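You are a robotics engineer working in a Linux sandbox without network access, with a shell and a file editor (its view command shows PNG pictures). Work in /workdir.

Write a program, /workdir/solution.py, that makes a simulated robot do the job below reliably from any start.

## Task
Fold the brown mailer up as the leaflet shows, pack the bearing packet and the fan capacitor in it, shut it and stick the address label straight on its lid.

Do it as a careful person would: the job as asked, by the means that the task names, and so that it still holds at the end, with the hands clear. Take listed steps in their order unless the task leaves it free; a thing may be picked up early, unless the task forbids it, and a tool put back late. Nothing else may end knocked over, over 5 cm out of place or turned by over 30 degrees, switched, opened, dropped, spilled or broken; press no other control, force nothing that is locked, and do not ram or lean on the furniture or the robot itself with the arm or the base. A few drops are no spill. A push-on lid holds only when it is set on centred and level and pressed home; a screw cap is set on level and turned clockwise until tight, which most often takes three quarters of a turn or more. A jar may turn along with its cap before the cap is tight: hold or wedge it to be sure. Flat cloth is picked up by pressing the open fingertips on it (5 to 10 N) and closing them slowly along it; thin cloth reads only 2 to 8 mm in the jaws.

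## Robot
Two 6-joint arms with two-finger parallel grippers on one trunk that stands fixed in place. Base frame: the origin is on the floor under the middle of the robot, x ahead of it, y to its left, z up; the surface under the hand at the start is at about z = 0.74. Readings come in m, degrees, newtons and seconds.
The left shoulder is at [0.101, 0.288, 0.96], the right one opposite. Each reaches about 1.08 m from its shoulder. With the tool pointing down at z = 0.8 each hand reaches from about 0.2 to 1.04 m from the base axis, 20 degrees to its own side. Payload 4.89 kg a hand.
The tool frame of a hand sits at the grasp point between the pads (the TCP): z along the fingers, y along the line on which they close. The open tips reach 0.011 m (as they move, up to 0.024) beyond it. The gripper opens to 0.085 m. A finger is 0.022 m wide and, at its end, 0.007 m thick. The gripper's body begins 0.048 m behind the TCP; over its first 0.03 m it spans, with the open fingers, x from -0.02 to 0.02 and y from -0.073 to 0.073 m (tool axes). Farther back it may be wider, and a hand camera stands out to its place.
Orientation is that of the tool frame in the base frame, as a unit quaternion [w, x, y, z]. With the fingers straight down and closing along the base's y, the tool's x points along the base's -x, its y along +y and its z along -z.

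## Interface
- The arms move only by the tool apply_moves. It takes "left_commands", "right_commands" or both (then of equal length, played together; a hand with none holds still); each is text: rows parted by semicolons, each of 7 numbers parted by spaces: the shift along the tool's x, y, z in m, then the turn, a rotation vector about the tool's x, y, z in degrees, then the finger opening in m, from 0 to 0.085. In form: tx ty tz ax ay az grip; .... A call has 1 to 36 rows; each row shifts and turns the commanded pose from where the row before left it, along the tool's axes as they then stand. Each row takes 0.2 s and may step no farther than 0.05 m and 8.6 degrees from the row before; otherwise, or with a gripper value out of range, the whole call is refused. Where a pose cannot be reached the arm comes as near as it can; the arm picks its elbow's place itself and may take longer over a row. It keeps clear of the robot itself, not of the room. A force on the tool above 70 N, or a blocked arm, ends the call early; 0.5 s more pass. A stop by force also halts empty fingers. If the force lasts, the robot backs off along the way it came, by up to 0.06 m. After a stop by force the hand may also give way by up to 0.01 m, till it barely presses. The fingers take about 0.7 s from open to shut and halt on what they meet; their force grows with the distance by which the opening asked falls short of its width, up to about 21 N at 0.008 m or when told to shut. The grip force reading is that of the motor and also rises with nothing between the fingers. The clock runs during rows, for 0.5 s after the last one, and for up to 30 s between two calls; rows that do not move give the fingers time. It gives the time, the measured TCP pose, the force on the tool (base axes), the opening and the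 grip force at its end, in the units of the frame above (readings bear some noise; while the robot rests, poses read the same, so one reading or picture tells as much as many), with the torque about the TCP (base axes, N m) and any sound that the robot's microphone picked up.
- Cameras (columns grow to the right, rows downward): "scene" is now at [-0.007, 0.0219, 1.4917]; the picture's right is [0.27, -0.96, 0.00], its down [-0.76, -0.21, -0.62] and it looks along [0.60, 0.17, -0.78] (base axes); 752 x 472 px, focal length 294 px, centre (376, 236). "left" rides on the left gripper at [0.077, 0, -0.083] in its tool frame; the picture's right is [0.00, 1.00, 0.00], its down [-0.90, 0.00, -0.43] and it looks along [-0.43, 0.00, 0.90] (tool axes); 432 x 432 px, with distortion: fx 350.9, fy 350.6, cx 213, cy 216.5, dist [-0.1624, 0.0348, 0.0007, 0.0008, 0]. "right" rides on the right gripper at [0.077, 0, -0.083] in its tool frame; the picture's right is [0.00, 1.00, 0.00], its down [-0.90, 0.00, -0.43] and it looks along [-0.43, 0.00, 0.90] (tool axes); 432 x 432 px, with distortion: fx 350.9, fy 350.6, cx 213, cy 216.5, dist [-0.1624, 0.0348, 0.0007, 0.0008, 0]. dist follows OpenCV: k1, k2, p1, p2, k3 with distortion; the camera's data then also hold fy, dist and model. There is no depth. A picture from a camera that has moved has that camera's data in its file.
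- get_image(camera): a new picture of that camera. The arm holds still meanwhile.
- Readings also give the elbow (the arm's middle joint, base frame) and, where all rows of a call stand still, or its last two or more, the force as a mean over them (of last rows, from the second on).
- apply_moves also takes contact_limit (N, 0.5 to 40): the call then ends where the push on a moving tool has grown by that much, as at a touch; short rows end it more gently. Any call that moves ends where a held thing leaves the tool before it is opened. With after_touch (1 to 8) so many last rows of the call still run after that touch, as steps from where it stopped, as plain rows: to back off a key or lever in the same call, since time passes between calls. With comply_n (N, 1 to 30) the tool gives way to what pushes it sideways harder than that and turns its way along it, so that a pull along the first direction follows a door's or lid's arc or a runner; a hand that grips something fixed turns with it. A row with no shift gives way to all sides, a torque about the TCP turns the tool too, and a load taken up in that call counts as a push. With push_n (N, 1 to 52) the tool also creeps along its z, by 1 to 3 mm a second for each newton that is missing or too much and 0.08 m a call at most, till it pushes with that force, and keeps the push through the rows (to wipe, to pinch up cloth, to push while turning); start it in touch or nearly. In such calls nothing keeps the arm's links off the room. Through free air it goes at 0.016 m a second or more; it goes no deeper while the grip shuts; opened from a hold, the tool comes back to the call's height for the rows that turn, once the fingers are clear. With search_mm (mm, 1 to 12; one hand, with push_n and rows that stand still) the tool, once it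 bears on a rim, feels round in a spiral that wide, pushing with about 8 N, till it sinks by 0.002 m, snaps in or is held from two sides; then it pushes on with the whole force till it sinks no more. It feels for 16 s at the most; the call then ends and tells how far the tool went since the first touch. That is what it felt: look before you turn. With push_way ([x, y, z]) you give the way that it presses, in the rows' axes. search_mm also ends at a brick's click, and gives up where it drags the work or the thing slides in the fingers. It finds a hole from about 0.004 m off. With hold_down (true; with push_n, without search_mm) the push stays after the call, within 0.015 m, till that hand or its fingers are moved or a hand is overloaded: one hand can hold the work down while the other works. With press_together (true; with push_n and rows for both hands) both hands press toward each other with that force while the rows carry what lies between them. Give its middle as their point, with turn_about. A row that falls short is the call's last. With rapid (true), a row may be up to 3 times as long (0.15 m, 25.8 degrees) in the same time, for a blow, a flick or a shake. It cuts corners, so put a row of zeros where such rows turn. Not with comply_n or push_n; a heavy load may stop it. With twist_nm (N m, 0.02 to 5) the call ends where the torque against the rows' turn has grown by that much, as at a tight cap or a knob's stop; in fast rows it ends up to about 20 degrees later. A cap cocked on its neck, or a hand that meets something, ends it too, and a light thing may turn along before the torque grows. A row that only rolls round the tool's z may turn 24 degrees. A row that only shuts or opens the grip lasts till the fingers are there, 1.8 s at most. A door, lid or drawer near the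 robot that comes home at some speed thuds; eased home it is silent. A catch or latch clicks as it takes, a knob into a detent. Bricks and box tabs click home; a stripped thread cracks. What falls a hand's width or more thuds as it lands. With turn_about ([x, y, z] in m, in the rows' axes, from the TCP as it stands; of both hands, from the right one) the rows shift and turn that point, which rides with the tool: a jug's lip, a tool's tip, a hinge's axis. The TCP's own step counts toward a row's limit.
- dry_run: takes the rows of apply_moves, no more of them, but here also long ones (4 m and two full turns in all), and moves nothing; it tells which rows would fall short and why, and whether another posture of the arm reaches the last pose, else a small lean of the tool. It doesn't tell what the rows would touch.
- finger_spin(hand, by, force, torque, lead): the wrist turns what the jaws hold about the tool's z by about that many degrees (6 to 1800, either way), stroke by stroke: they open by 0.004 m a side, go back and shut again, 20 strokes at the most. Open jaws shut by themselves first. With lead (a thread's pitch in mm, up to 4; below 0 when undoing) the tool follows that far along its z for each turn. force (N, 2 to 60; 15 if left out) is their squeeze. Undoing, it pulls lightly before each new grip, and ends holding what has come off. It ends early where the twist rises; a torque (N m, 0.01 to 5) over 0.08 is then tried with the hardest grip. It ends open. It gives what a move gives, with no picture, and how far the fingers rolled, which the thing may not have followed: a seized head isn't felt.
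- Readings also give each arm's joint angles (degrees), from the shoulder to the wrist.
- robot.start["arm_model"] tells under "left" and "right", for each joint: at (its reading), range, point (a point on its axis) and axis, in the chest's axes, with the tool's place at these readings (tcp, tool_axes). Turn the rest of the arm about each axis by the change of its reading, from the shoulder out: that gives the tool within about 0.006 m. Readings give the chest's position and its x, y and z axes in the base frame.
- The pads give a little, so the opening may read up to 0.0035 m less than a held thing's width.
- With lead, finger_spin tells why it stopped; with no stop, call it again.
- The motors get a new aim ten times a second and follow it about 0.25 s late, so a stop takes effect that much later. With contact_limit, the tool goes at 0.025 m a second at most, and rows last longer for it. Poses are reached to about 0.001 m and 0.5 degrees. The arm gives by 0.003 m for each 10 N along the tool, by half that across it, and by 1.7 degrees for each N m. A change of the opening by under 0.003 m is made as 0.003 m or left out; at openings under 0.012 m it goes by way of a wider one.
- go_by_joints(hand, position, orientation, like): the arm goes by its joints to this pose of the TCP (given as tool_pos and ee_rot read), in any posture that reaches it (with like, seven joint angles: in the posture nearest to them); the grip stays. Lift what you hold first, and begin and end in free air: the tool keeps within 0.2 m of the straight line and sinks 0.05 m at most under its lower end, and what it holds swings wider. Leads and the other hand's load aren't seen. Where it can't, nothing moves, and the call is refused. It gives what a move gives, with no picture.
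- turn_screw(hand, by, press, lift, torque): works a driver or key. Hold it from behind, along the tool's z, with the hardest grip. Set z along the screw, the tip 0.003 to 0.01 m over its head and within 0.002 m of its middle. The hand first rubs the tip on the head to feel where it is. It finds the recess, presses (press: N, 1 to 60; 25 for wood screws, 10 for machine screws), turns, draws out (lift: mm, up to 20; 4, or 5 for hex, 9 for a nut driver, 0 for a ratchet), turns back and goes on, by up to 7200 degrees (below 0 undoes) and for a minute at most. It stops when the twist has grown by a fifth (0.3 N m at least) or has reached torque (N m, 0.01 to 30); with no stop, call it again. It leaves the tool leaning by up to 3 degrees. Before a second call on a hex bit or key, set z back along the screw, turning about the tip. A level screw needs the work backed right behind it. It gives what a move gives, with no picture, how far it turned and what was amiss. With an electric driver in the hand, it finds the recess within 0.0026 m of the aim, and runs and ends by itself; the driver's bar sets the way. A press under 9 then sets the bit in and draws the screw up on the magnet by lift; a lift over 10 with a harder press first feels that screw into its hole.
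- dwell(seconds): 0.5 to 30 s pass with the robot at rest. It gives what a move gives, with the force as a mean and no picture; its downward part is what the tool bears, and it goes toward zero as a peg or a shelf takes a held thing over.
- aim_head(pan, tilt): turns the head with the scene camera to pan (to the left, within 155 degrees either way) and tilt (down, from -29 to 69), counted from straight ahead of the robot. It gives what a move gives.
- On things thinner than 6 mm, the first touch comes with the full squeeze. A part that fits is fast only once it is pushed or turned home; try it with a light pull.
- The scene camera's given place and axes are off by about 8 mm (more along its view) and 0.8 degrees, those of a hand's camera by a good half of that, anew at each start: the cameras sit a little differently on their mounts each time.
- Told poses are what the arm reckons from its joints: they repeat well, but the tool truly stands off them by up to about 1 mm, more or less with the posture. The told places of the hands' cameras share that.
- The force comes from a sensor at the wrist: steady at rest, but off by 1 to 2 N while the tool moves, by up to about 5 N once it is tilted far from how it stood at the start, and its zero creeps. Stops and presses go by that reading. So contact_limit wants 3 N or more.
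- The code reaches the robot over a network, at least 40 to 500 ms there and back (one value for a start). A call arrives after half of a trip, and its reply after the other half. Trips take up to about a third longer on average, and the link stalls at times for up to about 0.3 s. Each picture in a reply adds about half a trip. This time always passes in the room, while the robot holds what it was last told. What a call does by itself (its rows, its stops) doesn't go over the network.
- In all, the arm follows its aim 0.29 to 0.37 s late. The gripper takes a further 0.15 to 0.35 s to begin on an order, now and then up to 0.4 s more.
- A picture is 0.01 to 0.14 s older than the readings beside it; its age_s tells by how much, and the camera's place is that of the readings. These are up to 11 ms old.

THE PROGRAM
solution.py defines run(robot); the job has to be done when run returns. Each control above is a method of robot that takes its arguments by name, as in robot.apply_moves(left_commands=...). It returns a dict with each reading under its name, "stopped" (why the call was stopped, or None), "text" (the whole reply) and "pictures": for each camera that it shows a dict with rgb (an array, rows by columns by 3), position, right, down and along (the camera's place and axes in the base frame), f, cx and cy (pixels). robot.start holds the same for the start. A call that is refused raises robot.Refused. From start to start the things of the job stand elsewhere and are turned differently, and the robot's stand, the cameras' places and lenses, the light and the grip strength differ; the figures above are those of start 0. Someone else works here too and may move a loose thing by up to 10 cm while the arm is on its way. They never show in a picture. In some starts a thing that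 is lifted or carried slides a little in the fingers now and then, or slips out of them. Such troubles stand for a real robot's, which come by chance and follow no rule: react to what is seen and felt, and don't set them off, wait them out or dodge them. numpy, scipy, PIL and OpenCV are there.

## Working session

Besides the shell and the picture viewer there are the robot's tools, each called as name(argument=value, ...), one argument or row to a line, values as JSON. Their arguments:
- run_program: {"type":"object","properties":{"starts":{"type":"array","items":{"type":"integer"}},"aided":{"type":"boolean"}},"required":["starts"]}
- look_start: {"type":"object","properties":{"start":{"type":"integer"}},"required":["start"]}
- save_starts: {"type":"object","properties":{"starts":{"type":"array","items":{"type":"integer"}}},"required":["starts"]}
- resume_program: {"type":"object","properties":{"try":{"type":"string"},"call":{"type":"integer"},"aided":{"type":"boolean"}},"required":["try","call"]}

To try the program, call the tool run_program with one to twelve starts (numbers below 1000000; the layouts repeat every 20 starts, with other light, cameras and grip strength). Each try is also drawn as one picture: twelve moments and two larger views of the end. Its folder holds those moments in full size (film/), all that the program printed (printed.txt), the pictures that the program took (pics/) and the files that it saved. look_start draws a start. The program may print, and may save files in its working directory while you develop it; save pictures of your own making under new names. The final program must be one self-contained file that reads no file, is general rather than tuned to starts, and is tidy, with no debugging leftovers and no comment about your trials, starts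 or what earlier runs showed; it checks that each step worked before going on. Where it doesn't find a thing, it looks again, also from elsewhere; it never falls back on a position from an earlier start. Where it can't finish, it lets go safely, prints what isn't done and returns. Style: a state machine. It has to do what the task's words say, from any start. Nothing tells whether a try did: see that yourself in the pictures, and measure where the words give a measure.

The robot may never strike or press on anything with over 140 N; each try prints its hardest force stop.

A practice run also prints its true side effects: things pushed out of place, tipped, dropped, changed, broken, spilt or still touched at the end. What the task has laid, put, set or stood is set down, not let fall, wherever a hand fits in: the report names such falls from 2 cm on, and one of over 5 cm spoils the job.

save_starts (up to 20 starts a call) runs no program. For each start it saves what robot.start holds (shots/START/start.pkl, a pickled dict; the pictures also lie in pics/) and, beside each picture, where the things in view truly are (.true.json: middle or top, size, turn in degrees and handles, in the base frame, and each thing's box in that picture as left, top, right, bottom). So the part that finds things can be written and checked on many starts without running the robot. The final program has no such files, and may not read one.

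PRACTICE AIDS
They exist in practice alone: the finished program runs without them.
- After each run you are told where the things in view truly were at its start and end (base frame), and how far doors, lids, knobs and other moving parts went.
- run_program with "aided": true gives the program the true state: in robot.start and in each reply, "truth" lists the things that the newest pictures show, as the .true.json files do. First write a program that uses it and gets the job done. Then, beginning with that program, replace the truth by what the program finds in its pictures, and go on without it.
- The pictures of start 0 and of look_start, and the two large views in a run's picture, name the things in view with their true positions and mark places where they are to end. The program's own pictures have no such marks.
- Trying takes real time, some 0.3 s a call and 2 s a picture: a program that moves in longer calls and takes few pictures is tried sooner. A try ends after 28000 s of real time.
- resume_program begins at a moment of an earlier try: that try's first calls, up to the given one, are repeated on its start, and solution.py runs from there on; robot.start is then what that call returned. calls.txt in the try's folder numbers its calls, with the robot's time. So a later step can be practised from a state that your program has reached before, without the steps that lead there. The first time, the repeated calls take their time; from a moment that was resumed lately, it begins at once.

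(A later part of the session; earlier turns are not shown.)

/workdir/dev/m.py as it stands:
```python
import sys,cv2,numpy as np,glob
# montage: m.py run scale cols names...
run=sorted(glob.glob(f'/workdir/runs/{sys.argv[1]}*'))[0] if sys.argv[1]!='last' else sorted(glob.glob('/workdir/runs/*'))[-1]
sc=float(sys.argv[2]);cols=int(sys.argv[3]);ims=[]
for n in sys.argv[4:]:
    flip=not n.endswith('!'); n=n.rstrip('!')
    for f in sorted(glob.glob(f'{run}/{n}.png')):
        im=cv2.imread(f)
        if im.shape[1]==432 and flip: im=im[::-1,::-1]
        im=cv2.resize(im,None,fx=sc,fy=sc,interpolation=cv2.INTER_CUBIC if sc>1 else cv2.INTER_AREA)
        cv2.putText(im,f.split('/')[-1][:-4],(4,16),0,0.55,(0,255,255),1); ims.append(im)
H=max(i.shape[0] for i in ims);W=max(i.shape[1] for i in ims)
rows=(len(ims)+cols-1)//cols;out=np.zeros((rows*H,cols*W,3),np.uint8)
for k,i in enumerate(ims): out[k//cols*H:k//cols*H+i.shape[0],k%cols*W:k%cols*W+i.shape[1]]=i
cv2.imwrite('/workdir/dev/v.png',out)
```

```bash
cd /workdir; sed -n 305,585p dev/src/e_job.py
```

```text
        heights = dict.fromkeys(SIDES, SKIM_HEIGHT)
        for side in SIDES:
            if self.table.local(arms.point(side))[0] > 0 and arms.touch(side, fingers(self.mailer, side, -4, 4), 3):
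                heights[side] += arms.point(side)[2] - fingers(self.mailer, side, 0).point[2]
        arms.move({side: [fingers(self.mailer, side, heights[side], 4, 2),
                          *(fingers(state, side, heights[side]) for state in states)] for side in SIDES}, step=10)
        self.mailer.update(states[-1])
        arms.rise(SIDES, 60)

    def park(self, name, site, strokes):
        side = self.nearest_hand(site.goods[name])
        place = plan_parking(site, name, strokes, self.shoulders[side])
        self.look_closely(side, name)
        self.pick(side, name)
        self.put_on_table(side, name, Frame.of(self.table.state(*place)))

    def nearest_hand(self, state):
        return LEFT if state["y"] > 0 else RIGHT

    # ------------------------------------------------------------ states: folding the tray

    def hold(self, side, u, v, axes, force=30, start=110):
        """Pins the card to the table with a fingertip."""
        touch = vec(u, v, CARD - 1 + tip_radius(axes, UP))
        self.arms.travel({side: [tip(self.frame, vec(u, v, start), axes), tip(self.frame, touch + 12 * UP, axes)]})
        self.arms.travel({side: [tip(self.frame, touch, axes, rows=4)]})
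        self.arms.bear_down(side, force)

    def fold_back_wall(self):
        """Tips the blank over the edge to get a finger under the lid, then overbends the back wall."""
        arms, frame, edge = self.arms, self.frame, -self.depth
        tipping, pressing = lean(-12, 0, 90), lean(10, 10, -110)

        def seesaw(angle):
            normal = vec(-sin(angle), 0, cos(angle))
            place = vec(edge - 80 * cos(angle), -40, -80 * sin(angle))
            return tip(frame, place + normal * (CARD + tip_radius(tipping, normal)), tipping)

        def behind(angle, out):
            """A point `out` from the bottom along the back wall and the sagging lid, and the normal there."""
            sag = angle + max(out - WALL, 0) / 12
            place = vec(HALF_DEPTH, 0, CARD / 2) + min(out, WALL) * vec(cos(angle), 0, sin(angle))
            return place + max(out - WALL, 0) * vec(cos(sag), 0, sin(sag)), vec(sin(sag), 0, -cos(sag))

        def under_wing(angle):
            place, normal = behind(angle, 135)
            gap = np.interp(angle, (20, 40, 60, 80), (22, 18, 14, 11))
            return tip(frame, place + 108 * ACROSS + gap * normal, lean(0, 65, 90 - angle))

        def on_back(angle, out, v, axes):
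            place, normal = behind(angle, out)
            return tip(frame, place + v * ACROSS + normal * (CARD / 2 + tip_radius(axes, normal)), axes)

        scooping = lean(0, 65, 70)
        self.go_over({RIGHT: tip(frame, vec(edge - 80, -40, 60), tipping), LEFT: tip(frame, vec(185, 200, 120), scooping)})
        arms.travel({RIGHT: [seesaw(-8)], LEFT: [tip(frame, vec(185, 180, 30), scooping)]})
        arms.travel({RIGHT: [seesaw(angle) for angle in range(-6, 21, 2)]})
        arms.travel({LEFT: [tip(frame, vec(185, 108, 30), scooping)]}, step=20)
        arms.travel({RIGHT: [*map(seesaw, range(18, -9, -2)), tip(frame, vec(edge - 80, -40, 100), tipping)]})
        self.hold(RIGHT, 10, -60, lean(-20, -20, 30))
        arms.travel({LEFT: [under_wing(angle) for angle in (*range(20, 91, 5), *range(85, 34, -5))]})
        arms.rise([RIGHT], 90)
        self.hold(RIGHT, -5, -150, lean(0, -30, 90))
        rising = [under_wing(angle) for angle in range(40, 126, 5)]
        sliding = [on_back(125, 125, 70, lean(5, 48, -65)), on_back(125, 100, 35, lean(10, 25, -100)),
                   on_back(125, 70, 10, pressing), on_back(125, 48, 0, pressing)]
        bending = [on_back(angle, 48, 0, pressing) for angle in range(130, 161, 5)]
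        arms.travel({LEFT: rising})
        arms.move({LEFT: sliding}, step=15)
        arms.move({LEFT: bending}, step=3)
        arms.wait(8)
        arms.move({LEFT: (rising[5:] + sliding + bending)[::-1]}, step=15)
        arms.travel({LEFT: [Pose(arms.point(LEFT) + frame.axes @ (0, 100, 50))]})
        arms.rise([RIGHT], 150)
        return self.check_fold({"back": 88, ("wing", LEFT): 8, **{("back ear", side): -16 for side in SIDES}})

    def fold_front_wall(self):
        """Lifts the front wall from below, where it juts over the edge, and overbends it."""
        arms, frame = self.arms, self.frame
        lifting, holding, v = lean(-13), lean(-10, 25), -40

        def on_wall(angle, gap=0.0):
            out, deep = (60.4, np.interp(angle, (0, 30, 90), (21, 17, 13.4))) if angle <= 105 else (47, 0)
            place = vec(-HALF_DEPTH - out * cos(angle) - CARD / 2 * sin(angle) - gap, v,
                        CARD / 2 + out * sin(angle) - CARD / 2 * cos(angle))
            return tip(frame, place, lifting, at=(-PAD_HALF_WIDTH, 0, -deep))

        self.go_over({LEFT: tip(frame, vec(-20, 90, 170), holding), RIGHT: tip(frame, vec(-146, v - 40, 170), lifting)})
        arms.travel({RIGHT: [tip(frame, vec(-146, v, 60), lifting), tip(frame, vec(-140, v, -19), lifting)]})
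        self.hold(LEFT, 15, 60, holding, 35)
        arms.travel({RIGHT: [on_wall(0, 2), on_wall(0, -0.5)]}, step=4)
        arms.move({RIGHT: [on_wall(angle) for angle in (5, 10, 20, 40)]}, step=4)
        arms.move({RIGHT: [on_wall(angle) for angle in range(45, 136, 5)]}, step=8)
        arms.move({RIGHT: [on_wall(155)]}, step=2)
        arms.wait(8)
        arms.move({RIGHT: [*map(on_wall, range(155, 69, -5)), tip(frame, vec(-100, v, 100), lifting)]})
        arms.rise([LEFT], 100)
        return self.check_fold({"front": 88, **{("front ear", side): -18 for side in SIDES}})

    def fold_ears(self):
        """Sweeps the two ears of one side inward, well past their place."""
        arms, frame = self.arms, self.frame
        side = min(EARS, key=lambda ear: self.angle(ear) > 65)[1]
        holding, waiting = lean_out(-side, -12, 12), lean_out(side, 0, 20)
        self.go_over({side: tip(frame, vec(-40, side * 210, 170), waiting),
                      -side: tip(frame, vec(-15, -side * 40, 170), holding)})
        self.hold(-side, 8, -side * 15, holding, start=130)
        for end, wall in ((-1, "front"), (1, "back")):
            self.sweep_ear(side, end, self.angle(wall))
        arms.rise([-side], 130)
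        return self.check_fold({("front ear", side): 83, ("back ear", side): 83})

    def sweep_ear(self, side, end, wall):
        arms, frame = self.arms, self.frame
        upward, inward, outward = vec(end * cos(wall), 0, sin(wall)), vec(-end * sin(wall), 0, cos(wall)), side * ACROSS

        def hand(angle):
            if end < 0:
                return lean_out(side, 0, 20)
            leans = ((10, -12, -20), (45, 45, 30), (30, 0, -30))
            return lean_out(side, *(np.interp(angle, (0, 90, 160), values) for values in leans))

        def on_ear(angle, gap=0.0, height=None):
            height = height or np.interp(angle, (0, 90, 145), (22, 28, 13))
            normal = outward * sin(angle) - inward * cos(angle)
            place = vec(end * HALF_DEPTH, side * EAR_HINGE, CARD / 2) + height * upward
            place += 40 * (outward * cos(angle) + inward * sin(angle))
            return tip(frame, place + normal * (CARD / 2 + gap + tip_radius(hand(angle), normal)), hand(angle))

        approach = [(115, 215, 110), (112, 190, 25)] if end > 0 else [(-105, 130, 110)]
        arms.travel({side: [tip(frame, vec(u, side * v, z), hand(0)) for u, v, z in approach] + [on_ear(-22, 9)]})
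        arms.travel({side: [on_ear(angle) for angle in range(-20, 91, 10)]})
        arms.move({side: [on_ear(angle) for angle in (100, 110, 120, 130, 140, 145)]})
        arms.wait(4)
        arms.move({side: [on_ear(angle, height=13) for angle in range(145, 79, -10)] + [on_ear(70, 5, 13)]})
        arms.travel({side: [Pose(arms.point(side) + frame.axes @ (0, side * 70, 100))]})

    def fold_side_wall(self):
        """Raises a side flap, rolls it over the ears and presses its tabs into the bottom."""
        arms, frame = self.arms, self.frame
        side = RIGHT if LEFT in self.locked else LEFT
        lifting = lean_out(side, 0, 35)
        reaching = lifting @ rotation(10 * ACROSS)
        spot_u, spot_v, holding = (6, 40, (-8, 12, -90)) if self.locked else (2, 30, (-10, 12, -40))
        holding = lean_out(-side, *holding)

        def under_flap(angle, u=-52.0):
            outward, normal = vec(0, side * cos(angle), sin(angle)), vec(0, side * sin(angle), -cos(angle))
            hinge = vec(u, side * HALF_WIDTH, CARD / 2)
            if angle <= 55:
                at = (0, -side * 2 * PAD, -np.interp(angle, (0, 55), (26, 22)))
                return tip(frame, hinge + 130 * outward + CARD / 2 * normal, reaching if angle < 30 else lifting, at=at)
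            return tip(frame, hinge + 110 * outward + (CARD / 2 + np.interp(angle, (55, 90), (13, 7))) * normal, lifting)

        def rolling(angle, grip=60.0):
            """The inner finger on the inner wall, which stands at this angle from flat."""
            axes = lean_out(side, 0, np.interp(angle, (90, 180, 220), (35, 15, 0)))
            top = np.clip((angle - 90) / 2, 0, 90)
            normal = vec(0, side * sin(angle), -cos(angle))
            place = vec(0, side * (HALF_WIDTH - 6.7 * sin(top) + 45 * cos(angle)), 64.6 + 6.7 * cos(top) + 45 * sin(angle))
            place += normal * (CARD / 2 + PAD / 2 * abs(normal @ axes[:, 1]))
            return tip(frame, place, axes, grip, at=(0, -side * (grip + PAD) / 2, 0))

        def astride(grip, z, tilt=0, rows=4):
            """The outer finger's pad on the outer wall."""
            return tip(frame, vec(0, side * 100.2, z), lean_out(side, 0, tilt), grip, (0, side * grip / 2, 0), rows)

        self.go_over({side: tip(frame, vec(-52, side * 250, 140), reaching),
                      -side: tip(frame, vec(-15, -side * 70, 170), holding)})
        self.hold(-side, spot_u, -side * spot_v, holding, start=130)
        arms.travel({side: [tip(frame, vec(-56, side * 252, -20), reaching), under_flap(0)]}, step=20)
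        arms.move({side: [*map(under_flap, range(5, 86, 5)), under_flap(85, 0)]}, step=20)
        arms.move({side: [rolling(80, grip) for grip in (12, 24, 36, 48, 60, 60, 60)]})
        arms.move({side: [rolling(angle) for angle in range(85, 181, 5)]})
        arms.move({side: [astride(60, 50, 14, 2), astride(55, 48, 12)]})
        free = arms.force(side)[2]
        for way in (((50, 43, 8), (44, 38, 4)), ((36, 33), (28, 30)), ((24, 29), (24, 22), (27, 16))):
            arms.move({side: [astride(*pose) for pose in way]})
            if abs(arms.force(side)[2] - free) > 30:
                raise Trouble("the side wall jams")
        for squeeze in (7, 4, 0):
            if not self.has_clicked(side):
                arms.move({side: [astride(*pose) for pose in ((20, 16), (14, 17), (10, 18), (squeeze, 19), (12, 18), (22, 18))]})
        arms.move({side: [Pose(grip=30.0, rows=4)]})
        arms.rise([side], 75)
        if not self.has_clicked(side):
            arms.travel({side: [tip(frame, vec(0, side * 92, BOX_TOP + 12), lean(), rows=6)]})
            arms.touch(side, tip(frame, vec(0, side * 92, BOX_TOP - 10), lean()), 12)
            self.has_clicked(side)
        arms.rise(SIDES, 130)
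        return self.check_fold({("outer", side): 90, ("top", side): 83, ("inner", side): 97})

    def has_clicked(self, side):
        """Tells whether both tabs of a side wall have been heard to click home."""
        if side not in self.locked and self.arms.heard.count("click") >= 2:
            self.locked.add(side)
            self.arms.heard = ""
        return side in self.locked

    # ------------------------------------------------------------ states: packing

    def move_box(self):
        """Carries the open box by its side walls: first back from the edge, and once packed to its station."""
        arms = self.arms
        if len(self.packed) < len(GOODS):
            goal = self.table.state(BOX_DEPTH, self.table.place_of(self.mailer)[1])
        else:
            goal = plan_station(self.site, self.label, self.nearest_hand(self.label))

        def on_wall(state, side, z, grip, rows=1):
            return tip(Frame.of(state), vec(-5, side * 95.3, z), lean(), grip, rows=rows)

        self.go_over({side: on_wall(self.mailer, side, 90, 34) for side in SIDES}, slack=6)
        self.confirm_mailer()
        self.descend({side: on_wall(self.mailer, side, 36, 34) for side in SIDES})
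        arms.move({side: [on_wall(self.mailer, side, 36, 9, 5)._replace(grip=0.0)] for side in SIDES})
        if not all(6 < arms.width(side) < 13 for side in SIDES):
            raise Trouble("the side walls are not in the fingers")
        way = np.linspace(self.table.place_of(self.mailer), self.table.place_of(goal), 10)
        states = [(self.table.state(*place), 39) for place in way] + [(goal, 36)]
        arms.move({side: [on_wall(state, side, z, 9, 2)._replace(grip=0.0) for state, z in states] for side in SIDES})
        arms.move({side: [Pose(grip=34.0, rows=4)] for side in SIDES})
        self.mailer.update(goal)
        self.stationed = len(self.packed) == len(GOODS)
        arms.rise(SIDES, 80)
        return "inspect"

    def pack(self):
        """Looks what lies in the box already, and puts the next good in."""
        if self.visits["pack"] > 1:
            self.look_into_box()
        if len(self.packed) == len(GOODS):
            return "inspect"
        name = next(name for name in GOODS if name not in self.packed)
        self.stand_aside()
        self.find_good(name)
        side = self.nearest_hand(self.goods[name])
        self.look_closely(side, name)
        self.pick(side, name)
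        try:
            self.stow(side, name)
        except Trouble:
            if self.holds(side, name):
                self.put_on_table(side, name, self.grip_frame(side, name))
            raise
        return "pack"

    def look_into_box(self):
        self.stand_aside([RIGHT])
        self.go_over({LEFT: gaze(self.frame, 10 * UP, 330, 0, 5)})
        views = self.look("left")
        self.packed = set()
        for name, good in GOODS.items():
            middle = {**self.frame.state(), "z": CARD}
            state = search(good.shape, views, middle, grid(76, 76, 4), np.arange(0, good.period, 10), 4)
            state = fit(good.shape, views, state, PLACE_SPREAD)
            inside = np.all(np.abs(self.frame.place_of(state)[:2]) < (HALF_DEPTH - 8, HALF_WIDTH - 16))
            if inside and agreement(good.shape, views, state, 2.5) > 0.35:
                self.packed.add(name)
                self.goods[name] = state

    def look_closely(self, side, name):
        """Brings a good's place on the table up to date with a hand's camera."""
        shape, state = GOODS[name].shape, self.goods[name]
        self.go_over({side: gaze(Frame(state["x"], state["y"]), 10 * UP, 300, 0, 5)})
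        views = self.look(HAND[side])
        state = search(shape, views, state, grid(28, 28, 4), np.arange(0, GOODS[name].period, 10), 4)
        state = fit(shape, views, state, PLACE_SPREAD)
        if agreement(shape, views, state, 2.5) < 0.4:
            raise Trouble(f"the {name} is not where it was")
        self.goods[name] = state

    def grip_frame(self, side, name):
        """Axes under a good whose v lies along its length, turned as suits the hand."""
        state = self.goods[name]
        return Frame(state["x"], state["y"], wrap(state["yaw"] + 90 + side * 20, GOODS[name].period) - side * 20)

    @staticmethod
    def gripping(name, frame, place, spare=None, rows=1):
        """The pose of a hand round a good that stands at a place, opened by `spare` more than its length."""
        good = GOODS[name]
```

```bash
cd /workdir; cat dev/src/c_arms.py; cat dev/src/d_plan.py
```

```text
# ---------------------------------------------------------------- the arms

Pose = namedtuple("Pose", "point axes grip rows", defaults=(None, None, None, 1))
DOWN = np.diag([-1.0, 1.0, -1.0])
OPEN = 85.0
PAD_HALF_WIDTH, PAD = 11.0, 6.5
CAMERA, CAMERA_TILT = vec(77, 0, -83), 25.5
EASY_YAW = 35.0


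def lean(along=0.0, across=0.0, yaw=0.0):
    """A hand that points down, turned by yaw, with its wrist tipped toward +u and +v."""
    return rotation((-across, along, 0)) @ rotation(UP * yaw) @ DOWN


def lean_out(side, along=0.0, outward=0.0, yaw=0.0):
    """The same for the left side, and its mirror image for the right."""
    return lean(along, side * outward, side * yaw)


def lean_of(side, axes):
    """The three angles of `lean`, with the yaw counted the way the wrist can turn."""
    up = -axes[:, 2]
    tilt = up[:2] * np.degrees(np.arccos(np.clip(up[2], -1, 1))) / (np.linalg.norm(up[:2]) + 1e-12)
    twist = rotation((tilt[1], -tilt[0], 0)) @ axes @ DOWN
    yaw = np.degrees(np.arctan2(twist[1, 0], twist[0, 0]))
    return vec(*tilt, wrap(yaw + side * EASY_YAW) - side * EASY_YAW)


def finger_length(grip):
    """How far the fingertips stand beyond the tool's point."""
    return np.sqrt(57.5 ** 2 - (grip / 2 - 5.5) ** 2) - 33


def tip_radius(axes, normal):
    """How far the shut fingertips reach out along a normal."""
    return PAD_HALF_WIDTH * abs(normal @ axes[:, 0]) + PAD * abs(normal @ axes[:, 1])


def tip(frame, place, axes, grip=0.0, at=(0, 0, 0), rows=1):
    """The pose that brings the point between the fingertips, plus `at` in the tool's axes, to a place."""
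    return Pose(frame.point(place - axes @ (UP * finger_length(grip) + at)), frame.axes @ axes, grip, rows)


def gaze(frame, target, distance, yaw, tilt, grip=OPEN):
    """The pose in which the hand's camera looks at a place, toward yaw and tilted off the vertical."""
    turn = rotation(UP * yaw)
    axes = turn @ lean(CAMERA_TILT - tilt)
    camera = target - distance * turn @ vec(sin(tilt), 0, -cos(tilt))
    return Pose(frame.point(camera - axes @ CAMERA), frame.axes @ axes, grip)


class Arms:
    """Turns poses into rows, and keeps the newest readings and the commanded poses."""

    ROWS_A_CALL = 36

    def __init__(self, robot):
        self.robot = robot
        self.reading = robot.start
        self.aim = {side: self.pose(side) for side in SIDES}
        self.heard = ""
        self.kept_shut = set()

    def pose(self, side):
        w, x, y, z = self.reading[f"{HAND[side]}_ee_rot"]
        return Pose(self.point(side), Rotation.from_quat([x, y, z, w]).as_matrix(), min(self.width(side), OPEN))

    def point(self, side):
        return 1000 * np.array(self.reading[f"{HAND[side]}_tool_pos"])

    def force(self, side):
        return np.array(self.reading[f"{HAND[side]}_contact_force"])

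    def width(self, side):
        return 1000 * self.reading[f"{HAND[side]}_grip_width"]

    def call(self, control, **arguments):
        try:
            reply = getattr(self.robot, control)(**arguments)
        except self.robot.Refused as refusal:
            raise Trouble(f"the robot refused a call: {refusal}") from refusal
        self.reading = {**self.reading, **reply}
        self.heard += reply.get("heard") or ""
        return reply

    def wait(self, seconds):
        self.call("dwell", seconds=seconds)

    def resume_from_reading(self, side):
        self.aim[side] = self.pose(side)._replace(grip=self.aim[side].grip)

    def steps(self, side, way, step):
        """Cuts a way into poses that are one row apart. What a pose leaves out stays as it was."""
        poses, last = [], self.aim[side]
        for pose in way:
            pose = Pose(*(old if new is None else new for old, new in zip(last, pose)))
            if side in self.kept_shut:
                pose = pose._replace(grip=0.0)
            start, end = lean_of(side, last.axes), lean_of(side, pose.axes)
            turn = np.linalg.norm(end[:2] - start[:2]) + abs(end[2] - start[2])
            count = int(np.ceil(max(pose.rows, np.linalg.norm(pose.point - last.point) / step, turn / 8.4)))
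            for share in np.arange(1, count + 1) / count:
                poses.append(Pose(last.point + share * (pose.point - last.point),
                                  lean(*(start + share * (end - start))), pose.grip))
            last = pose
        return poses

    def rows(self, side, poses):
        rows = []
        for last, pose in zip([self.aim[side]] + poses, poses):
            values = (*(pose.point - last.point) @ last.axes / 1000,
                      *rotation_vector(last.axes.T @ pose.axes), pose.grip / 1000)
            rows.append(" ".join(f"{value:.5f}" for value in values))
        return ";".join(rows)

    def move(self, ways, step=45.0, **options):
        """Plays each hand's way, going on from its commanded pose: for moves under load.

        The robot halts when something slides out of the fingers. As card does that in
        the course of folding, the way is then taken up again.
        """
        plans = {side: self.steps(side, way, step) for side, way in ways.items()}
        while any(plans.values()):
            count = min(max(len(plan) for plan in plans.values()), self.ROWS_A_CALL)
            batch = {side: (plan + [(plan or [self.aim[side]])[-1]] * count)[:count] for side, plan in plans.items()}
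            commands = {f"{HAND[side]}_commands": self.rows(side, poses) for side, poses in batch.items()}
            stopped = self.call("apply_moves", **commands, **options)["stopped"]
            if stopped:
                row = re.search(r"row (\d+)", stopped)
                count = int(np.clip(int(row.group(1)), 1, count)) if row else count
            for side, poses in batch.items():
                self.aim[side] = poses[count - 1]
                plans[side] = plans[side][count:]
                if stopped:
                    self.resume_from_reading(side)
                    plans[side] = self.steps(side, [poses[count - 1]], step) + plans[side]
            if stopped and "left the tool" not in stopped:
                raise Trouble(stopped)

    def can_follow(self, side, way):
        """Tells whether a way is in the arm's reach, without moving."""
        self.resume_from_reading(side)
        return "would fall short" not in self.call("dry_run", **{f"{HAND[side]}_commands": self.rows(side, way)})["text"]

    def touch(self, side, pose, force=4.0):
        """Creeps toward a pose. Tells whether something stopped the hand on the way."""
        self.resume_from_reading(side)
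        poses = self.steps(side, [pose], 1.0)[:self.ROWS_A_CALL]
        reply = self.call("apply_moves", **{f"{HAND[side]}_commands": self.rows(side, poses)}, contact_limit=force)
        self.aim[side] = poses[-1]
        self.resume_from_reading(side)
        return bool(reply["stopped"])

    def travel(self, ways, step=45.0, slack=6.0):
        """Plays ways that begin and end free of load, and checks that the hands got there."""
        for side in ways:
            self.resume_from_reading(side)
        self.move(ways, step)
        for side in ways:
            if np.linalg.norm(self.point(side) - self.aim[side].point) > slack:
                raise Trouble(f"the {HAND[side]} hand did not reach its place")

    def rise(self, sides, height):
        """Lifts hands straight up out of a touch."""
        for side in sides:
            self.resume_from_reading(side)
        self.move({side: [Pose(self.point(side) + UP * min(20, height), rows=2), Pose(self.point(side) + UP * height)]
                   for side in sides})

    def bear_down(self, side, force):
        """Presses down from a touch, and keeps pressing while the other hand works."""
        way = [float(part) for part in -UP @ self.aim[side].axes]
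        self.move({side: [Pose(rows=5)]}, push_n=force, push_way=way, hold_down=True)


# ---------------------------------------------------------------- planning on the table

OVERHANG_DEPTH, BOX_DEPTH = 25.0, 85.0
BALANCE = 55.0
PLAY = 1.5
CORNER = vec(HALF_DEPTH + PAD_HALF_WIDTH + PLAY, EAR_END + PAD + PLAY, 0)

# Two fingertips in opposite inner corners of the blank cage it. `corners` holds the left
# and the right hand's corner, `easy` the blank's yaw at which the hands stand side by side.
Cage = namedtuple("Cage", "corners easy")
CAGES = [Cage({side: CORNER * (side * along, side * across, 0) for side in SIDES}, easy)
         for along, across, easy in ((-1, 1, -25), (1, 1, 25), (1, -1, 155), (-1, -1, 205))]
PUSH = Cage({side: CORNER * (1, side, 0) for side in SIDES}, 0)


class Site:
    """The table from above, in axes that lie on its front edge, with what stands on it."""

    CELL = 4.0
    LOW, HIGH = vec(-300, -900), vec(800, 900)

    def __init__(self, frame, views, mailer, goods):
        self.frame, self.goods = frame, goods
        u, v = np.meshgrid(*(np.arange(low, high, self.CELL) for low, high in zip(self.LOW, self.HIGH)), indexing="ij")
        points = frame.point(np.stack([u, v, 0 * u], axis=-1))
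        free = u < 20
        for view in views:
            covered = view.silhouette(MAILER, mailer)
            near = cv2.dilate(covered, np.ones((5, 5), np.uint8)) > 0
            table = view.colours["ground"].inside | (covered > 0) | near & view.colours["card"].inside
            free |= view.sample(table, view.project(points)) > 0.5
        for state in goods.values():
            free |= np.linalg.norm(points - Frame.of(state).origin, axis=-1) < 60
        self.standing = cv2.morphologyEx((~free).astype(np.uint8), cv2.MORPH_OPEN, np.ones((5, 5), np.uint8))

    def islands(self):
        """The front ends of the small things that stand by themselves."""
        count, numbers = cv2.connectedComponents(self.standing)
        islands = [self.LOW + self.CELL * np.argwhere(numbers == number) for number in range(1, count)]
        return [self.frame.state(*island[island[:, 0] < island[:, 0].min() + 60].mean(axis=0))
                for island in islands if 50 ** 2 < len(island) * self.CELL ** 2 < 260 ** 2]

    def cells(self, places):
        return ((places[..., :2] - self.LOW) / self.CELL)[..., ::-1]

    def room(self, standing=True, goods=()):
        """A function that tells how far places are from the standing things and the named goods."""
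        taken = self.standing * np.uint8(standing)
        for name in goods:
            corners = Frame.of(self.goods[name]).point([(u, v, 0) for u, v in GOODS[name].footprint])
            cv2.fillConvexPoly(taken, np.round(16 * self.cells(self.frame.local(corners))).astype(np.int32), 1, shift=4)
        distance = self.CELL * np.minimum(cv2.distanceTransform(1 - taken, cv2.DIST_L2, 5), 100)
        return lambda places: View.sample(distance, self.cells(places))


def folding_room(site, goods, across):
    """How much room is to spare for the hands if the blank is folded at these places along the edge."""
    def least(room, *zones):
        zone = np.vstack([grid(length / 2, width, 10) + (length / 2, 0) for length, width in zones])
        return room(zone + np.column_stack([0 * across, across])[:, None]).min(axis=1)

    return np.minimum(least(site.room(), (220, 340), (340, 150)),
                      least(site.room(False, goods), (300, 240), (340, 150)))


def plan_slide(site, mailer, goods, shoulders):
    """The strokes that bring the blank before the edge, lid away from it, past the named goods.

    Each stroke is a cage and a list of the blank's states. None if there is no way.
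    """
    step, turn, regrip = 12.0, 6.0, 400.0
    start = site.frame.place_of(Frame.of(mailer).state(BALANCE))
    u = start[0] + step * np.arange(min(0, np.ceil((45 - start[0]) / step)), max(1, (330 - start[0]) / step))
    v = start[1] + step * np.arange(-35, 36)
    yaws = start[2] + np.arange(0, 360, turn)
    middles = np.stack(np.meshgrid(u, v, indexing="ij"), axis=-1).reshape(-1, 1, 2)
    first = np.linalg.norm(middles[:, 0] - start[:2], axis=1).argmin()

    def placed(points, yaw):
        return middles + ((points - BALANCE * ALONG) @ rotation(UP * yaw).T)[:, :2]

    anything, standing = site.room(True, goods), site.room()
    gaps = np.array([anything(placed(MAILER.points[::3], yaw)).min(axis=1) for yaw in yaws])
    blank_cost = np.where(gaps >= min(10, gaps[0, first] - 1), 1 + (np.maximum(35 - gaps, 0) / 10) ** 2, np.inf)
    costs = np.full((len(CAGES), *gaps.shape), np.inf)
    for (index, cage), (layer, yaw) in itertools.product(enumerate(CAGES), enumerate(yaws)):
        if abs(wrap(yaw - cage.easy)) <= 74:
            fingers = placed(np.array([cage.corners[side] for side in SIDES]), yaw)
            stretch = np.linalg.norm(fingers - [site.frame.local(shoulders[side])[:2] for side in SIDES], axis=-1)
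            fits = (anything(fingers) > 20) & (standing(fingers) > 65) & (stretch < 880)
            crowding = (np.maximum(110 - standing(fingers).min(axis=1), 0) / 20) ** 2
            overhang = 20 * np.maximum(6 - fingers[..., 0].min(axis=1), 0)
            costs[index, layer] = np.where(fits.all(axis=1), blank_cost[layer] + crowding + overhang, np.inf)
    costs = costs.reshape(len(CAGES), len(yaws), len(u), len(v))
    costs[:, :, [0, -1]] = np.where(np.isclose(u[[0, -1], None], start[0]), costs[:, :, [0, -1]], np.inf)

    nodes = np.arange(costs.size).reshape(costs.shape)
    usable = np.flatnonzero(np.isfinite(costs))
    where = np.array(np.unravel_index(usable, costs.shape))
    moves = [((0, *move), np.linalg.norm(move * vec(20, step, step)), 0)
             for move in itertools.product((-1, 0, 1), repeat=3) if any(move)]
    moves += [((change, 0, 0, 0), 0, regrip) for change in range(1, len(CAGES))]
    links = []
    for move, length, extra in moves:
        targets = np.ravel_multi_index(where + np.array(move)[:, None], costs.shape, ("wrap", "wrap", "clip", "clip"))
        keep = np.isfinite(costs.flat[targets])
        links.append((usable[keep], targets[keep], length * costs.flat[targets[keep]] + extra))
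    sources, targets, weights = (np.concatenate(column) for column in zip(*links))
    graph = coo_matrix((weights, (sources, targets)), shape=(costs.size, costs.size)).tocsr()
    totals, before, _ = dijkstra(graph, indices=nodes.reshape(len(CAGES), len(yaws), -1)[:, 0, first],
                                 return_predecessors=True, min_only=True)

    base_y = site.frame.point(np.column_stack([0 * v, v, 0 * v]))[:, 1]
    spare = folding_room(site, goods, v)
    place_cost = np.where((spare > 8) & (np.abs(base_y - 40) < 160),
                          ((base_y - 20) / 4) ** 2 + 20 * np.maximum(30 - spare, 0), np.inf)
    staged = (np.abs(wrap(yaws)) <= turn / 2)[:, None, None] & (np.abs(u - 160) <= 20)[:, None]
    totals = np.where(staged, totals.reshape(costs.shape) + place_cost, np.inf)
    if not np.isfinite(totals.min()):
        return None
    path = [totals.argmin()]
    while before[path[-1]] >= 0:
        path.append(before[path[-1]])
    strokes = []
    for index, group in itertools.groupby(zip(*np.unravel_index(path[::-1], costs.shape)), key=lambda node: node[0]):
        states = [Frame.of(site.frame.state(u[row], v[column], yaws[layer])).state(-BALANCE)
                  for _, layer, row, column in group]
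        strokes.append((CAGES[index], states))
    return strokes


def plan_parking(site, name, strokes, shoulder):
    """The nearest place for a good that is clear of the blank's way and of the folding."""
    places = grid(180, 800, 15) + (240, 0)
    way = np.vstack([MAILER.place(state, MAILER.owners, MAILER.points)[::6] for _, states in strokes for state in states])
    last = site.frame.place_of(strokes[-1][1][-1])
    way = np.vstack([site.frame.local(way)[:, :2], grid(160, 250, 20) + (160, last[1])])
    from_way = np.linalg.norm(places[:, None] - way, axis=-1).min(axis=1)
    from_others = site.room(True, [other for other in site.goods if other != name])(places[None])[0]
    stretch = np.linalg.norm(places - site.frame.local(shoulder)[:2], axis=1)
    cost = np.linalg.norm(places - site.frame.place_of(site.goods[name])[:2], axis=1)
    cost += 10 * np.maximum(95 - from_others, 0) + 10 * np.maximum(90 - from_way, 0)
    cost[(from_way < 55) | (from_others < 55) | (stretch > 850) | (stretch < 400)] = np.inf
    if not np.isfinite(cost.min()):
        raise Trouble(f"there is no free place for the {name}")
    return places[cost.argmin()]


def plan_station(site, label, side):
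    """The place for the packed box: in easy reach, and clear of the hand that fetches the label."""
    places = grid(90, 300, 10) + (BOX_DEPTH + 90, 0)
    zone = grid(115, 150, 10) + (45, 0)
    spare = site.room()(zone + places[:, None]).min(axis=1)
    approach = site.frame.local(Frame.of(label).point(np.linspace(-200 * ALONG, 0 * ALONG, 20)))[:, :2]
    outside = np.maximum(np.abs(approach - places[:, None]) - (HALF_DEPTH, HALF_WIDTH), 0)
    from_approach = np.linalg.norm(outside, axis=-1).min(axis=1)
    x, y, _ = site.frame.point(np.column_stack([places, np.zeros(len(places))])).T
    cost = np.hypot(2 * (x - 550), y + side * 90) + 10 * np.maximum(20 - spare, 0) + 10 * np.maximum(70 - from_approach, 0)
    return site.frame.state(*places[cost.argmin()])
```

```bash
cd /workdir; sed -n 1,110p dev/src/a_geometry.py | grep -n "CARD\|HALF_\|EAR_\|LID\|WALL" | head -20; ls runs | tail -12; dev/l 'STOP' 054_start6 | cut -c1-200 | head -8
```

```text
97:CARD = 3.0
98:HALF_DEPTH, HALF_WIDTH = 61.6, 98.2
99:WALL, LID, TUCK = 63.0, 119.7, 55.7
100:EAR_HINGE, EAR_END, WING_HINGE = 95.0, 151.0, 87.0
101:LID_HINGE = vec(63.0, 0, 64.6)
109:        "bottom": Panel(rectangle(2 * HALF_DEPTH, 2 * HALF_WIDTH)),
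110:        "front": Panel(symmetric([(-122, 96), (-HALF_DEPTH, 96)]), "bottom", -HALF_DEPTH * ALONG, ACROSS),
057_start0
057_start1
057_start5
057_start6
057_start8
057_start9
058_start6
059_start6
060_start6
061_start6
062_start9
063_start9
== 054_start6
#33 [56] set_down:1397 l:363.4,337.5,8.4 F=0,1,-0 w=52.1 STOP stopped in row 33 (left hand): the force on the tool changed by as muc | packet@444,565,9,-90,0
#50 [80] slide:1072 l:119.4,167.5,-0.6 F=0,0,-0 r:-144.8,-63.3,-0.2 F=0,0,1 STOP stopped in row 12 (left hand): the force on the tool passed its limit  | mailer@511,99,2,-53,0
#72 [116] slide:1072 l:117.4,151.4,-1.0 F=1,2,0 r:-130.1,-100.5,0.6 F=-0,-0,1 STOP stopped in row 11 (left hand): the force on the tool passed its limit  | mailer@489,119,2,-74,0
#94 [150] slide:1072 l:-70.9,160.6,1.8 F=0,3,8 r:71.0,-160.2,-0.0 F=1,1,1 STOP stopped in row 4 (left hand): the force on the tool passed its limit a | mailer@488,119,2,-76,0
#116 [184] slide:1072 l:-75.4,159.6,-0.3 F=-0,1,0 r:75.0,-161.6,-0.0 F=0,0,0 STOP stopped in row 4 (left hand): the force on the tool passed its limit a
#137 [215] slide:1072 l:-61.3,167.3,-0.7 F=0,1,1 r:61.9,-160.6,-0.1 F=1,1,1 STOP stopped in row 6 (left hand): the force on the tool passed its limit a | mailer@484,128,1,-80,0
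```

```bash
cd /workdir; python3 dev/m.py 057_start6 1 1 $(ls runs/057_start6/p*.png | head -1 | xargs -n1 basename | sed 's/.png//'); ls dev/*.py; cat dev/hook.py | sed -n 80,130p
```

```text
dev/geo.py
dev/hook.py
dev/label035.py
dev/label036.py
dev/lib.py
dev/lib2.py
dev/m.py
dev/o.py
dev/off.py
dev/ov.py
dev/shut033.py
dev/steps.py
dev/t1.py
dev/t_vis.py
dev/tuck032.py
dev/x.py
    _log('   SEEN stuck label',_f(self.frame.place_of(r),1),'true '+_f(Frame(m['x'],m['y'],m['yaw']+90).place_of({**t,'yaw':t['yaw']+90}),1) if t else '');return r
Job.find_stuck_label=_k
_RESUME=None
def _wrapstate(name):
    f0=getattr(Job,name)
    def f(self):
        self.visits[name]-=1
        pickle.dump(({k:(v and v.state() if k=='table' else v and v.standing if k=='site' else v) for k,v in vars(self).items() if k!='arms'},{s:tuple(p) for s,p in self.arms.aim.items()},self.arms.reading,_D.n,_D.T),open(f'state_{_D.n:04d}_{name}.pk','wb'))
        self.visits[name]+=1
        _log(f'STATE {name} call {_D.n}')
        try: return f0(self)
        except Trouble as t: _log('TROUBLE',name,t);raise
    setattr(Job,name,f)
for _n in('survey','inspect','bring_to_edge','fold_back_wall','fold_front_wall','fold_ears','fold_side_wall','move_box','pack','fold_wings','shut_lid','peel_label','lay_label','press_label'):
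    if hasattr(Job,_n): _wrapstate(_n)
def _site(j,standing):
    if standing is None: return None
    s=Site.__new__(Site);s.frame,s.goods,s.standing=j.table,{},standing;return s
def run(robot):
    if _RESUME:
        d,aim,rd,_D.n,T=pickle.load(open(_RESUME,'rb'))
        robot.start={**rd,**robot.start}
        j=Job(robot);vars(j).update(d);j.table=d['table'] and Frame.of(d['table']);j.site=_site(j,d.get('site'));j.arms.aim={s:Pose(*p) for s,p in aim.items()};_D.T={**T,**_D.T}
    else: j=Job(robot)
    if 'experiment' in globals():
        for s in SIDES: j.arms.aim[s]=j.arms.pose(s)
        _D.n=globals().get('CALL',_D.n)
        return experiment(j)
    j.run();_log('END',j.state,dict(j.visits),'troubles',dict(j.troubles),'calls',_D.n,'pics',_D.pics)
```

View /workdir/dev/v.png

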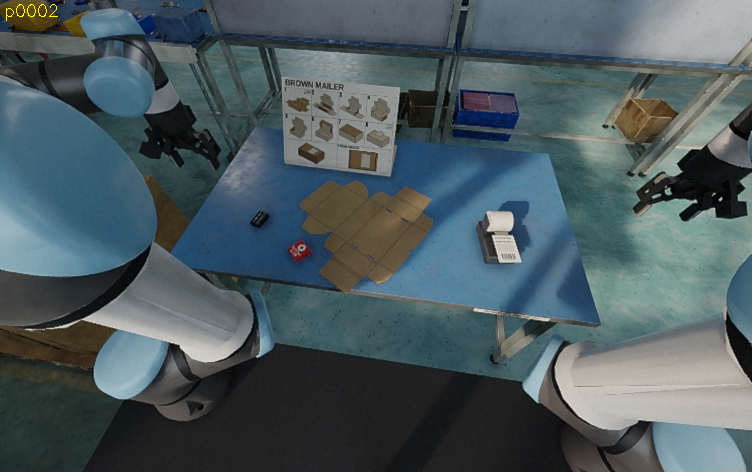

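```bash
cd /workdir; cat dev/x.py; grep -n -A3 "passed its limit" runs/054_start6/texts.txt | grep -v "^--" | cut -c1-420 | head -6
```

```text
CALL=17
def experiment(j):
    arms=j.arms;side=RIGHT
    def sync():
        j.look('scene');t=_truth('brown mailer');j.mailer.update(x=t['x'],y=t['y'],yaw=t['yaw']+90)
    def P(u,v,h,rows=1): return tip(j.frame,vec(u,v,h),lean(),rows=rows)
    j.go_over({side: P(-85,-162,40)})
    for name,a,d,h in (('ear',(-85,-161),(0,1),0.6),('ear',(-85,-161),(0,1),-1),('flap',(-76,-190),(1,0),0.6),('flap',(-76,-190),(1,0),-1),('ear',(-85,-161),(-1,.5),0.6),('ear',(-85,-161),(-1,.5),-1),('ear',(-85,-161),(0,1),1.5)):
        sync();out=[]
        arms.travel({side:[P(*a,20),P(*a,6,2),P(*a,h,4)]})
        for s in (3,6,9,12,18,24):
            arms.move({side:[P(*(vec(*a)+s*vec(*d)),h,3)]});t=_truth('brown mailer')
            z=arms.point(side)[2]-P(0,0,0).point[2]
            out.append(f"[z{z:.1f} F{_f(arms.force(side)@j.frame.axes)} d{_f(j.frame.place_of({**t,'yaw':t['yaw']+90}))}]")
        arms.rise([side],20);_log('TRY',name,d,h,*out)
632:#50 [80] slide:1072 l:119.4,167.5,-0.6 F=0,0,-0 r:-144.8,-63.3,-0.2 F=0,0,1 STOP stopped in row 12 (left hand): the force on the tool passed its limit  
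633- clock: 79.6
634-left_tool_pos: [0.4747, 0.2701, 0.7636]
635-left_ee_rot: [0.0, -0.321, 0.947, -0.002]
656:stopped in row 12 (left hand): the force on the tool passed its limit at 70 N (the readings are from after the stop); the commanded pose is now the measured one
657-#51 [82] loosen:834 l:120.4,167.9,-0.8 F=3,2,1 w=14.4 r:-144.7,-65.3,-0.2 F=-2,-2,1 w=14.8 
```

```bash
cd /workdir; for r in 058_start6 059_start6 060_start6 061_start6 062_start9 063_start9; do echo == $r; grep -h "^TRY\|^H \|^[A-Z]" runs/$r/log.txt | cut -c1-330 | head -14; done
```

```text
== 058_start6
STATE bring_to_edge call 79
TRY -1 4 {}
TRY -1 7 {}
TRY -1 10 {}
TROUBLE stopped in row 4 (left hand): the force on the tool passed its limit at 70 N (the readings are from after the stop); the commanded pose is now the mea
TRY -0.3 10 {}
TRY -0.3 10 {'push_n': 3}
TROUBLE stopped in row 3 (left hand): the force on the tool passed its limit at 70 N (the readings are from after the stop); the commanded pose is now the mea
TRY -1 20 {}
== 059_start6
STATE bring_to_edge call 79
TRY 4 -1 10 {}
TRY 4 -1 20 {}
TRY 4 -0.3 10 {}
TRY 4 -2 10 {}
TRY 4 -1 10 {}
TRY 0 -2.5 10 {}
TROUBLE stopped in row 4 (left hand): the force on the too
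TRY 0 -2.5 20 {}
TROUBLE bring_to_edge the left hand did not reach its place
== 060_start6
TRY 2 -1 7 2.5 err -2,-4,14 z -0.8,-0.2 stopped in row 14 (left hand): the force
TRY 2 -1 7 2.5 err -18,2,-16 z 1.6,-0.4 
TRY 2 -1 7 2.5 err -1,-1,1 z -0.4,-0.6 
TRY 2 -1 7 2.5 err -19,10,-30 z 1.9,2.5 
TRY 2 -1 12 2.5 err -1,-4,1 z -1.1,-0.2 
TRY 2 -1 12 2.5 err -19,9,-31 z 2.1,-0.7 stopped in row 10 (right hand): the forc
TRY 2 -1 12 2.5 err -1,-4,1 z -1.0,-0.3 
TRY 2 -1 12 2.5 err -17,9,-31 z 1.9,2.1 
TRY 2 -1.7 20 2.5 err -3,-4,1 z -0.8,-0.3 
TRY 2 -1.7 20 2.5 err -19,8,-31 z 1.8,2.4 
TRY 2 -1.7 20 2.5 err -4,-6,3 z -1.1,-0.2 stopped in row 7 (left hand): the force 
TRY 2 -1.7 20 2.5 err -18,7,-30 z 1.8,2.3 
TRY 0 -1 7 2.5 err -4,-4,1 z -0.6,-0.0 
TRY 0 -1 7 2.5 err -26,-15,-9 z -0.6,0.1 
== 061_start6
TRY (0, 0, 0) 0 -1 12 [2>-0,4,4 ] [5>-0,0,2 STOP 5 (] [4>0,2,2 STOP 7 (] [0>2,0,3 ]
TRY (0, 0, 30) 0 -1 12 [5>-1,4,4 ] [3>0,0,1 STOP 5 (] [5>-0,1,1 STOP 4 (] [6>4,-0,6 ]
TRY (0, 0, 0) 0 -2.5 12 [6>-1,7,7 ] [7>1,1,3 STOP 3 (] [8>-1,-0,3 STOP 7 (] [6>5,-1,6 ]
TRY (0, 0, 0) 14 -1 12 [4>-0,4,4 ] [2>-1,2,3 STOP 4 (] [3>0,-1,4 ] [1>2,1,3 ]
TRY (8, 0, 0) 0 -1 12 [2>-1,5,5 ] [2>-1,0,0 STOP 4 (] [4>-0,-4,6 ] [1>-0,1,1 ]
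TRY (0, 8, 0) 0 -1 12 [0>-2,3,3 ] [1>-0,1,1 ] [0>0,2,0 ] [0>0,1,0 ]
TRY (8, 8, 0) 0 -1 12 [0>-0,1,0 ] [2>-2,1,2 ] [2>-1,-2,4 ] [2>2,0,3 ]
TRY (0, 0, 0) 0 -1 3 [3>-1,4,4 ] [3>1,0,1 STOP 11 ] [3>-2,-2,4 ] [2>2,-1,3 ]
== 062_start9
TRY 0 0.5 5 4 to 10 err 39,-10,17 z 0.3,0.4 > 0.6,0.2 
TRY 0 0.5 5 4 to 10 err 39,-10,16 z 1.1,1.1 > 0.6,0.6 
TRY 0 1.0 5 4 to 10 err 39,-9,16 z 1.0,1.5 > 1.0,1.3 
TRY 0 1.0 5 4 to 10 err 39,-9,15 z 1.2,0.7 > 1.1,1.2 
TRY 0 1.5 5 4 to 10 err 39,-9,15 z 1.7,1.9 > 2.0,1.6 
TRY 0 1.5 5 4 to 10 err 39,-9,15 z 1.2,2.0 > 1.4,1.8 
TRY 0 0.5 12 4 to 10 err 37,-6,14 z 0.5,0.6 > 1.4,0.4 
TRY 0 0.5 12 4 to 10 err 38,-6,14 z 0.4,1.1 > 0.8,0.8 
TRY 0 1.0 12 4 to 10 err 37,-6,14 z 0.8,1.1 > 1.3,1.2 
TRY 0 1.0 12 4 to 10 err 37,-6,13 z 1.3,1.1 > 1.5,1.1 
TRY -2 0 8 4 to 10 err 37,-5,13 z 0.2,-0.0 > 0.6,-0.1 
TRY -2 0 8 4 to 10 err 34,-2,11 z 0.5,-0.0 > 0.4,-0.1 
TRY -2 0.5 8 4 to 34 err 5,-5,-2 z 0.9,0.1 > 0.8,0.4 
TRY -2 0.5 8 4 to 10 err 28,-12,22 z 0.3,0.3 > 1.9,1.9 
== 063_start9
TRY ear (0, 1) 0.6 [z0.5 F-0,-1,0 d1,1,0] [z0.4 F-0,-1,0 d1,3,-1] [z0.4 F-1,-1,0 d1,5,-1] [z1.0 F0,-1,2 d1,7,-2] [z2.9 F-1,-3,5 d1,7,-2] [z2.9 F-1,-4,6 d1,7,-2]
TRY ear (0, 1) -1 [z-0.0 F0,-3,3 d0,0,0] [z-0.1 F-0,-3,3 d1,3,0] [z0.1 F0,-3,3 d1,5,-1] [z0.1 F-1,-4,3 d1,8,-1] [z-0.1 F-0,-3,3 d3,12,-2] [z0.1 F-0,-4,3 d3,17,-3]
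TRY flap (1, 0) 0.6 [z0.3 F0,-1,-0 d0,0,0] [z0.2 F0,-0,0 d0,0,0] [z0.2 F-0,-0,0 d2,-1,0] [z0.5 F0,-1,-0 d3,-1,1] [z0.5 F-1,-0,0 d6,-2,2] [z0.1 F-1,-1,-0 d8,-2,3]
TRY flap (1, 0) -1 [z0.1 F-3,0,4 d0,0,0] [z-0.0 F-4,-0,5 d0,0,0] [z-0.0 F-4,-1,4 d1,-1,0] [z-0.1 F-3,-0,4 d2,-0,0] [z-0.0 F-3,-0,3 d5,-1,2] [z-0.1 F-4,-0,4 d8,-1,3]
TRY ear (-1, 0.5) 0.6 [z0.8 F1,-0,0 d0,0,0] [z0.5 F-0,-1,0 d0,0,0] [z0.5 F0,-0,0 d-1,1,-1] [z0.4 F-0,-0,0 d-1,2,-1] [z1.7 F1,-1,2 d-1,3,-1] [z2.5 F2,-2,5 d-1,3,-1]
TRY ear (-1, 0.5) -1 [z0.3 F2,-1,3 d0,0,0] [z0.1 F3,-1,4 d0,0,0] [z0.1 F3,-1,3 d1,1,-1] [z0.3 F2,-1,3 d-0,1,-1] [z0.2 F2,-2,2 d0,4,-2] [z0.2 F3,-2,4 d-2,6,-2]
TRY ear (0, 1) 1.5 [z1.6 F0,-0,0 d0,0,0] [z2.5 F1,-2,3 d0,0,0] [z2.9 F0,-2,3 d0,0,0] [z3.0 F0,-2,3 d0,0,0] [z2.9 F1,-2,4 d0,0,0] [z3.0 F0,-3,4 d0,0,0]
```

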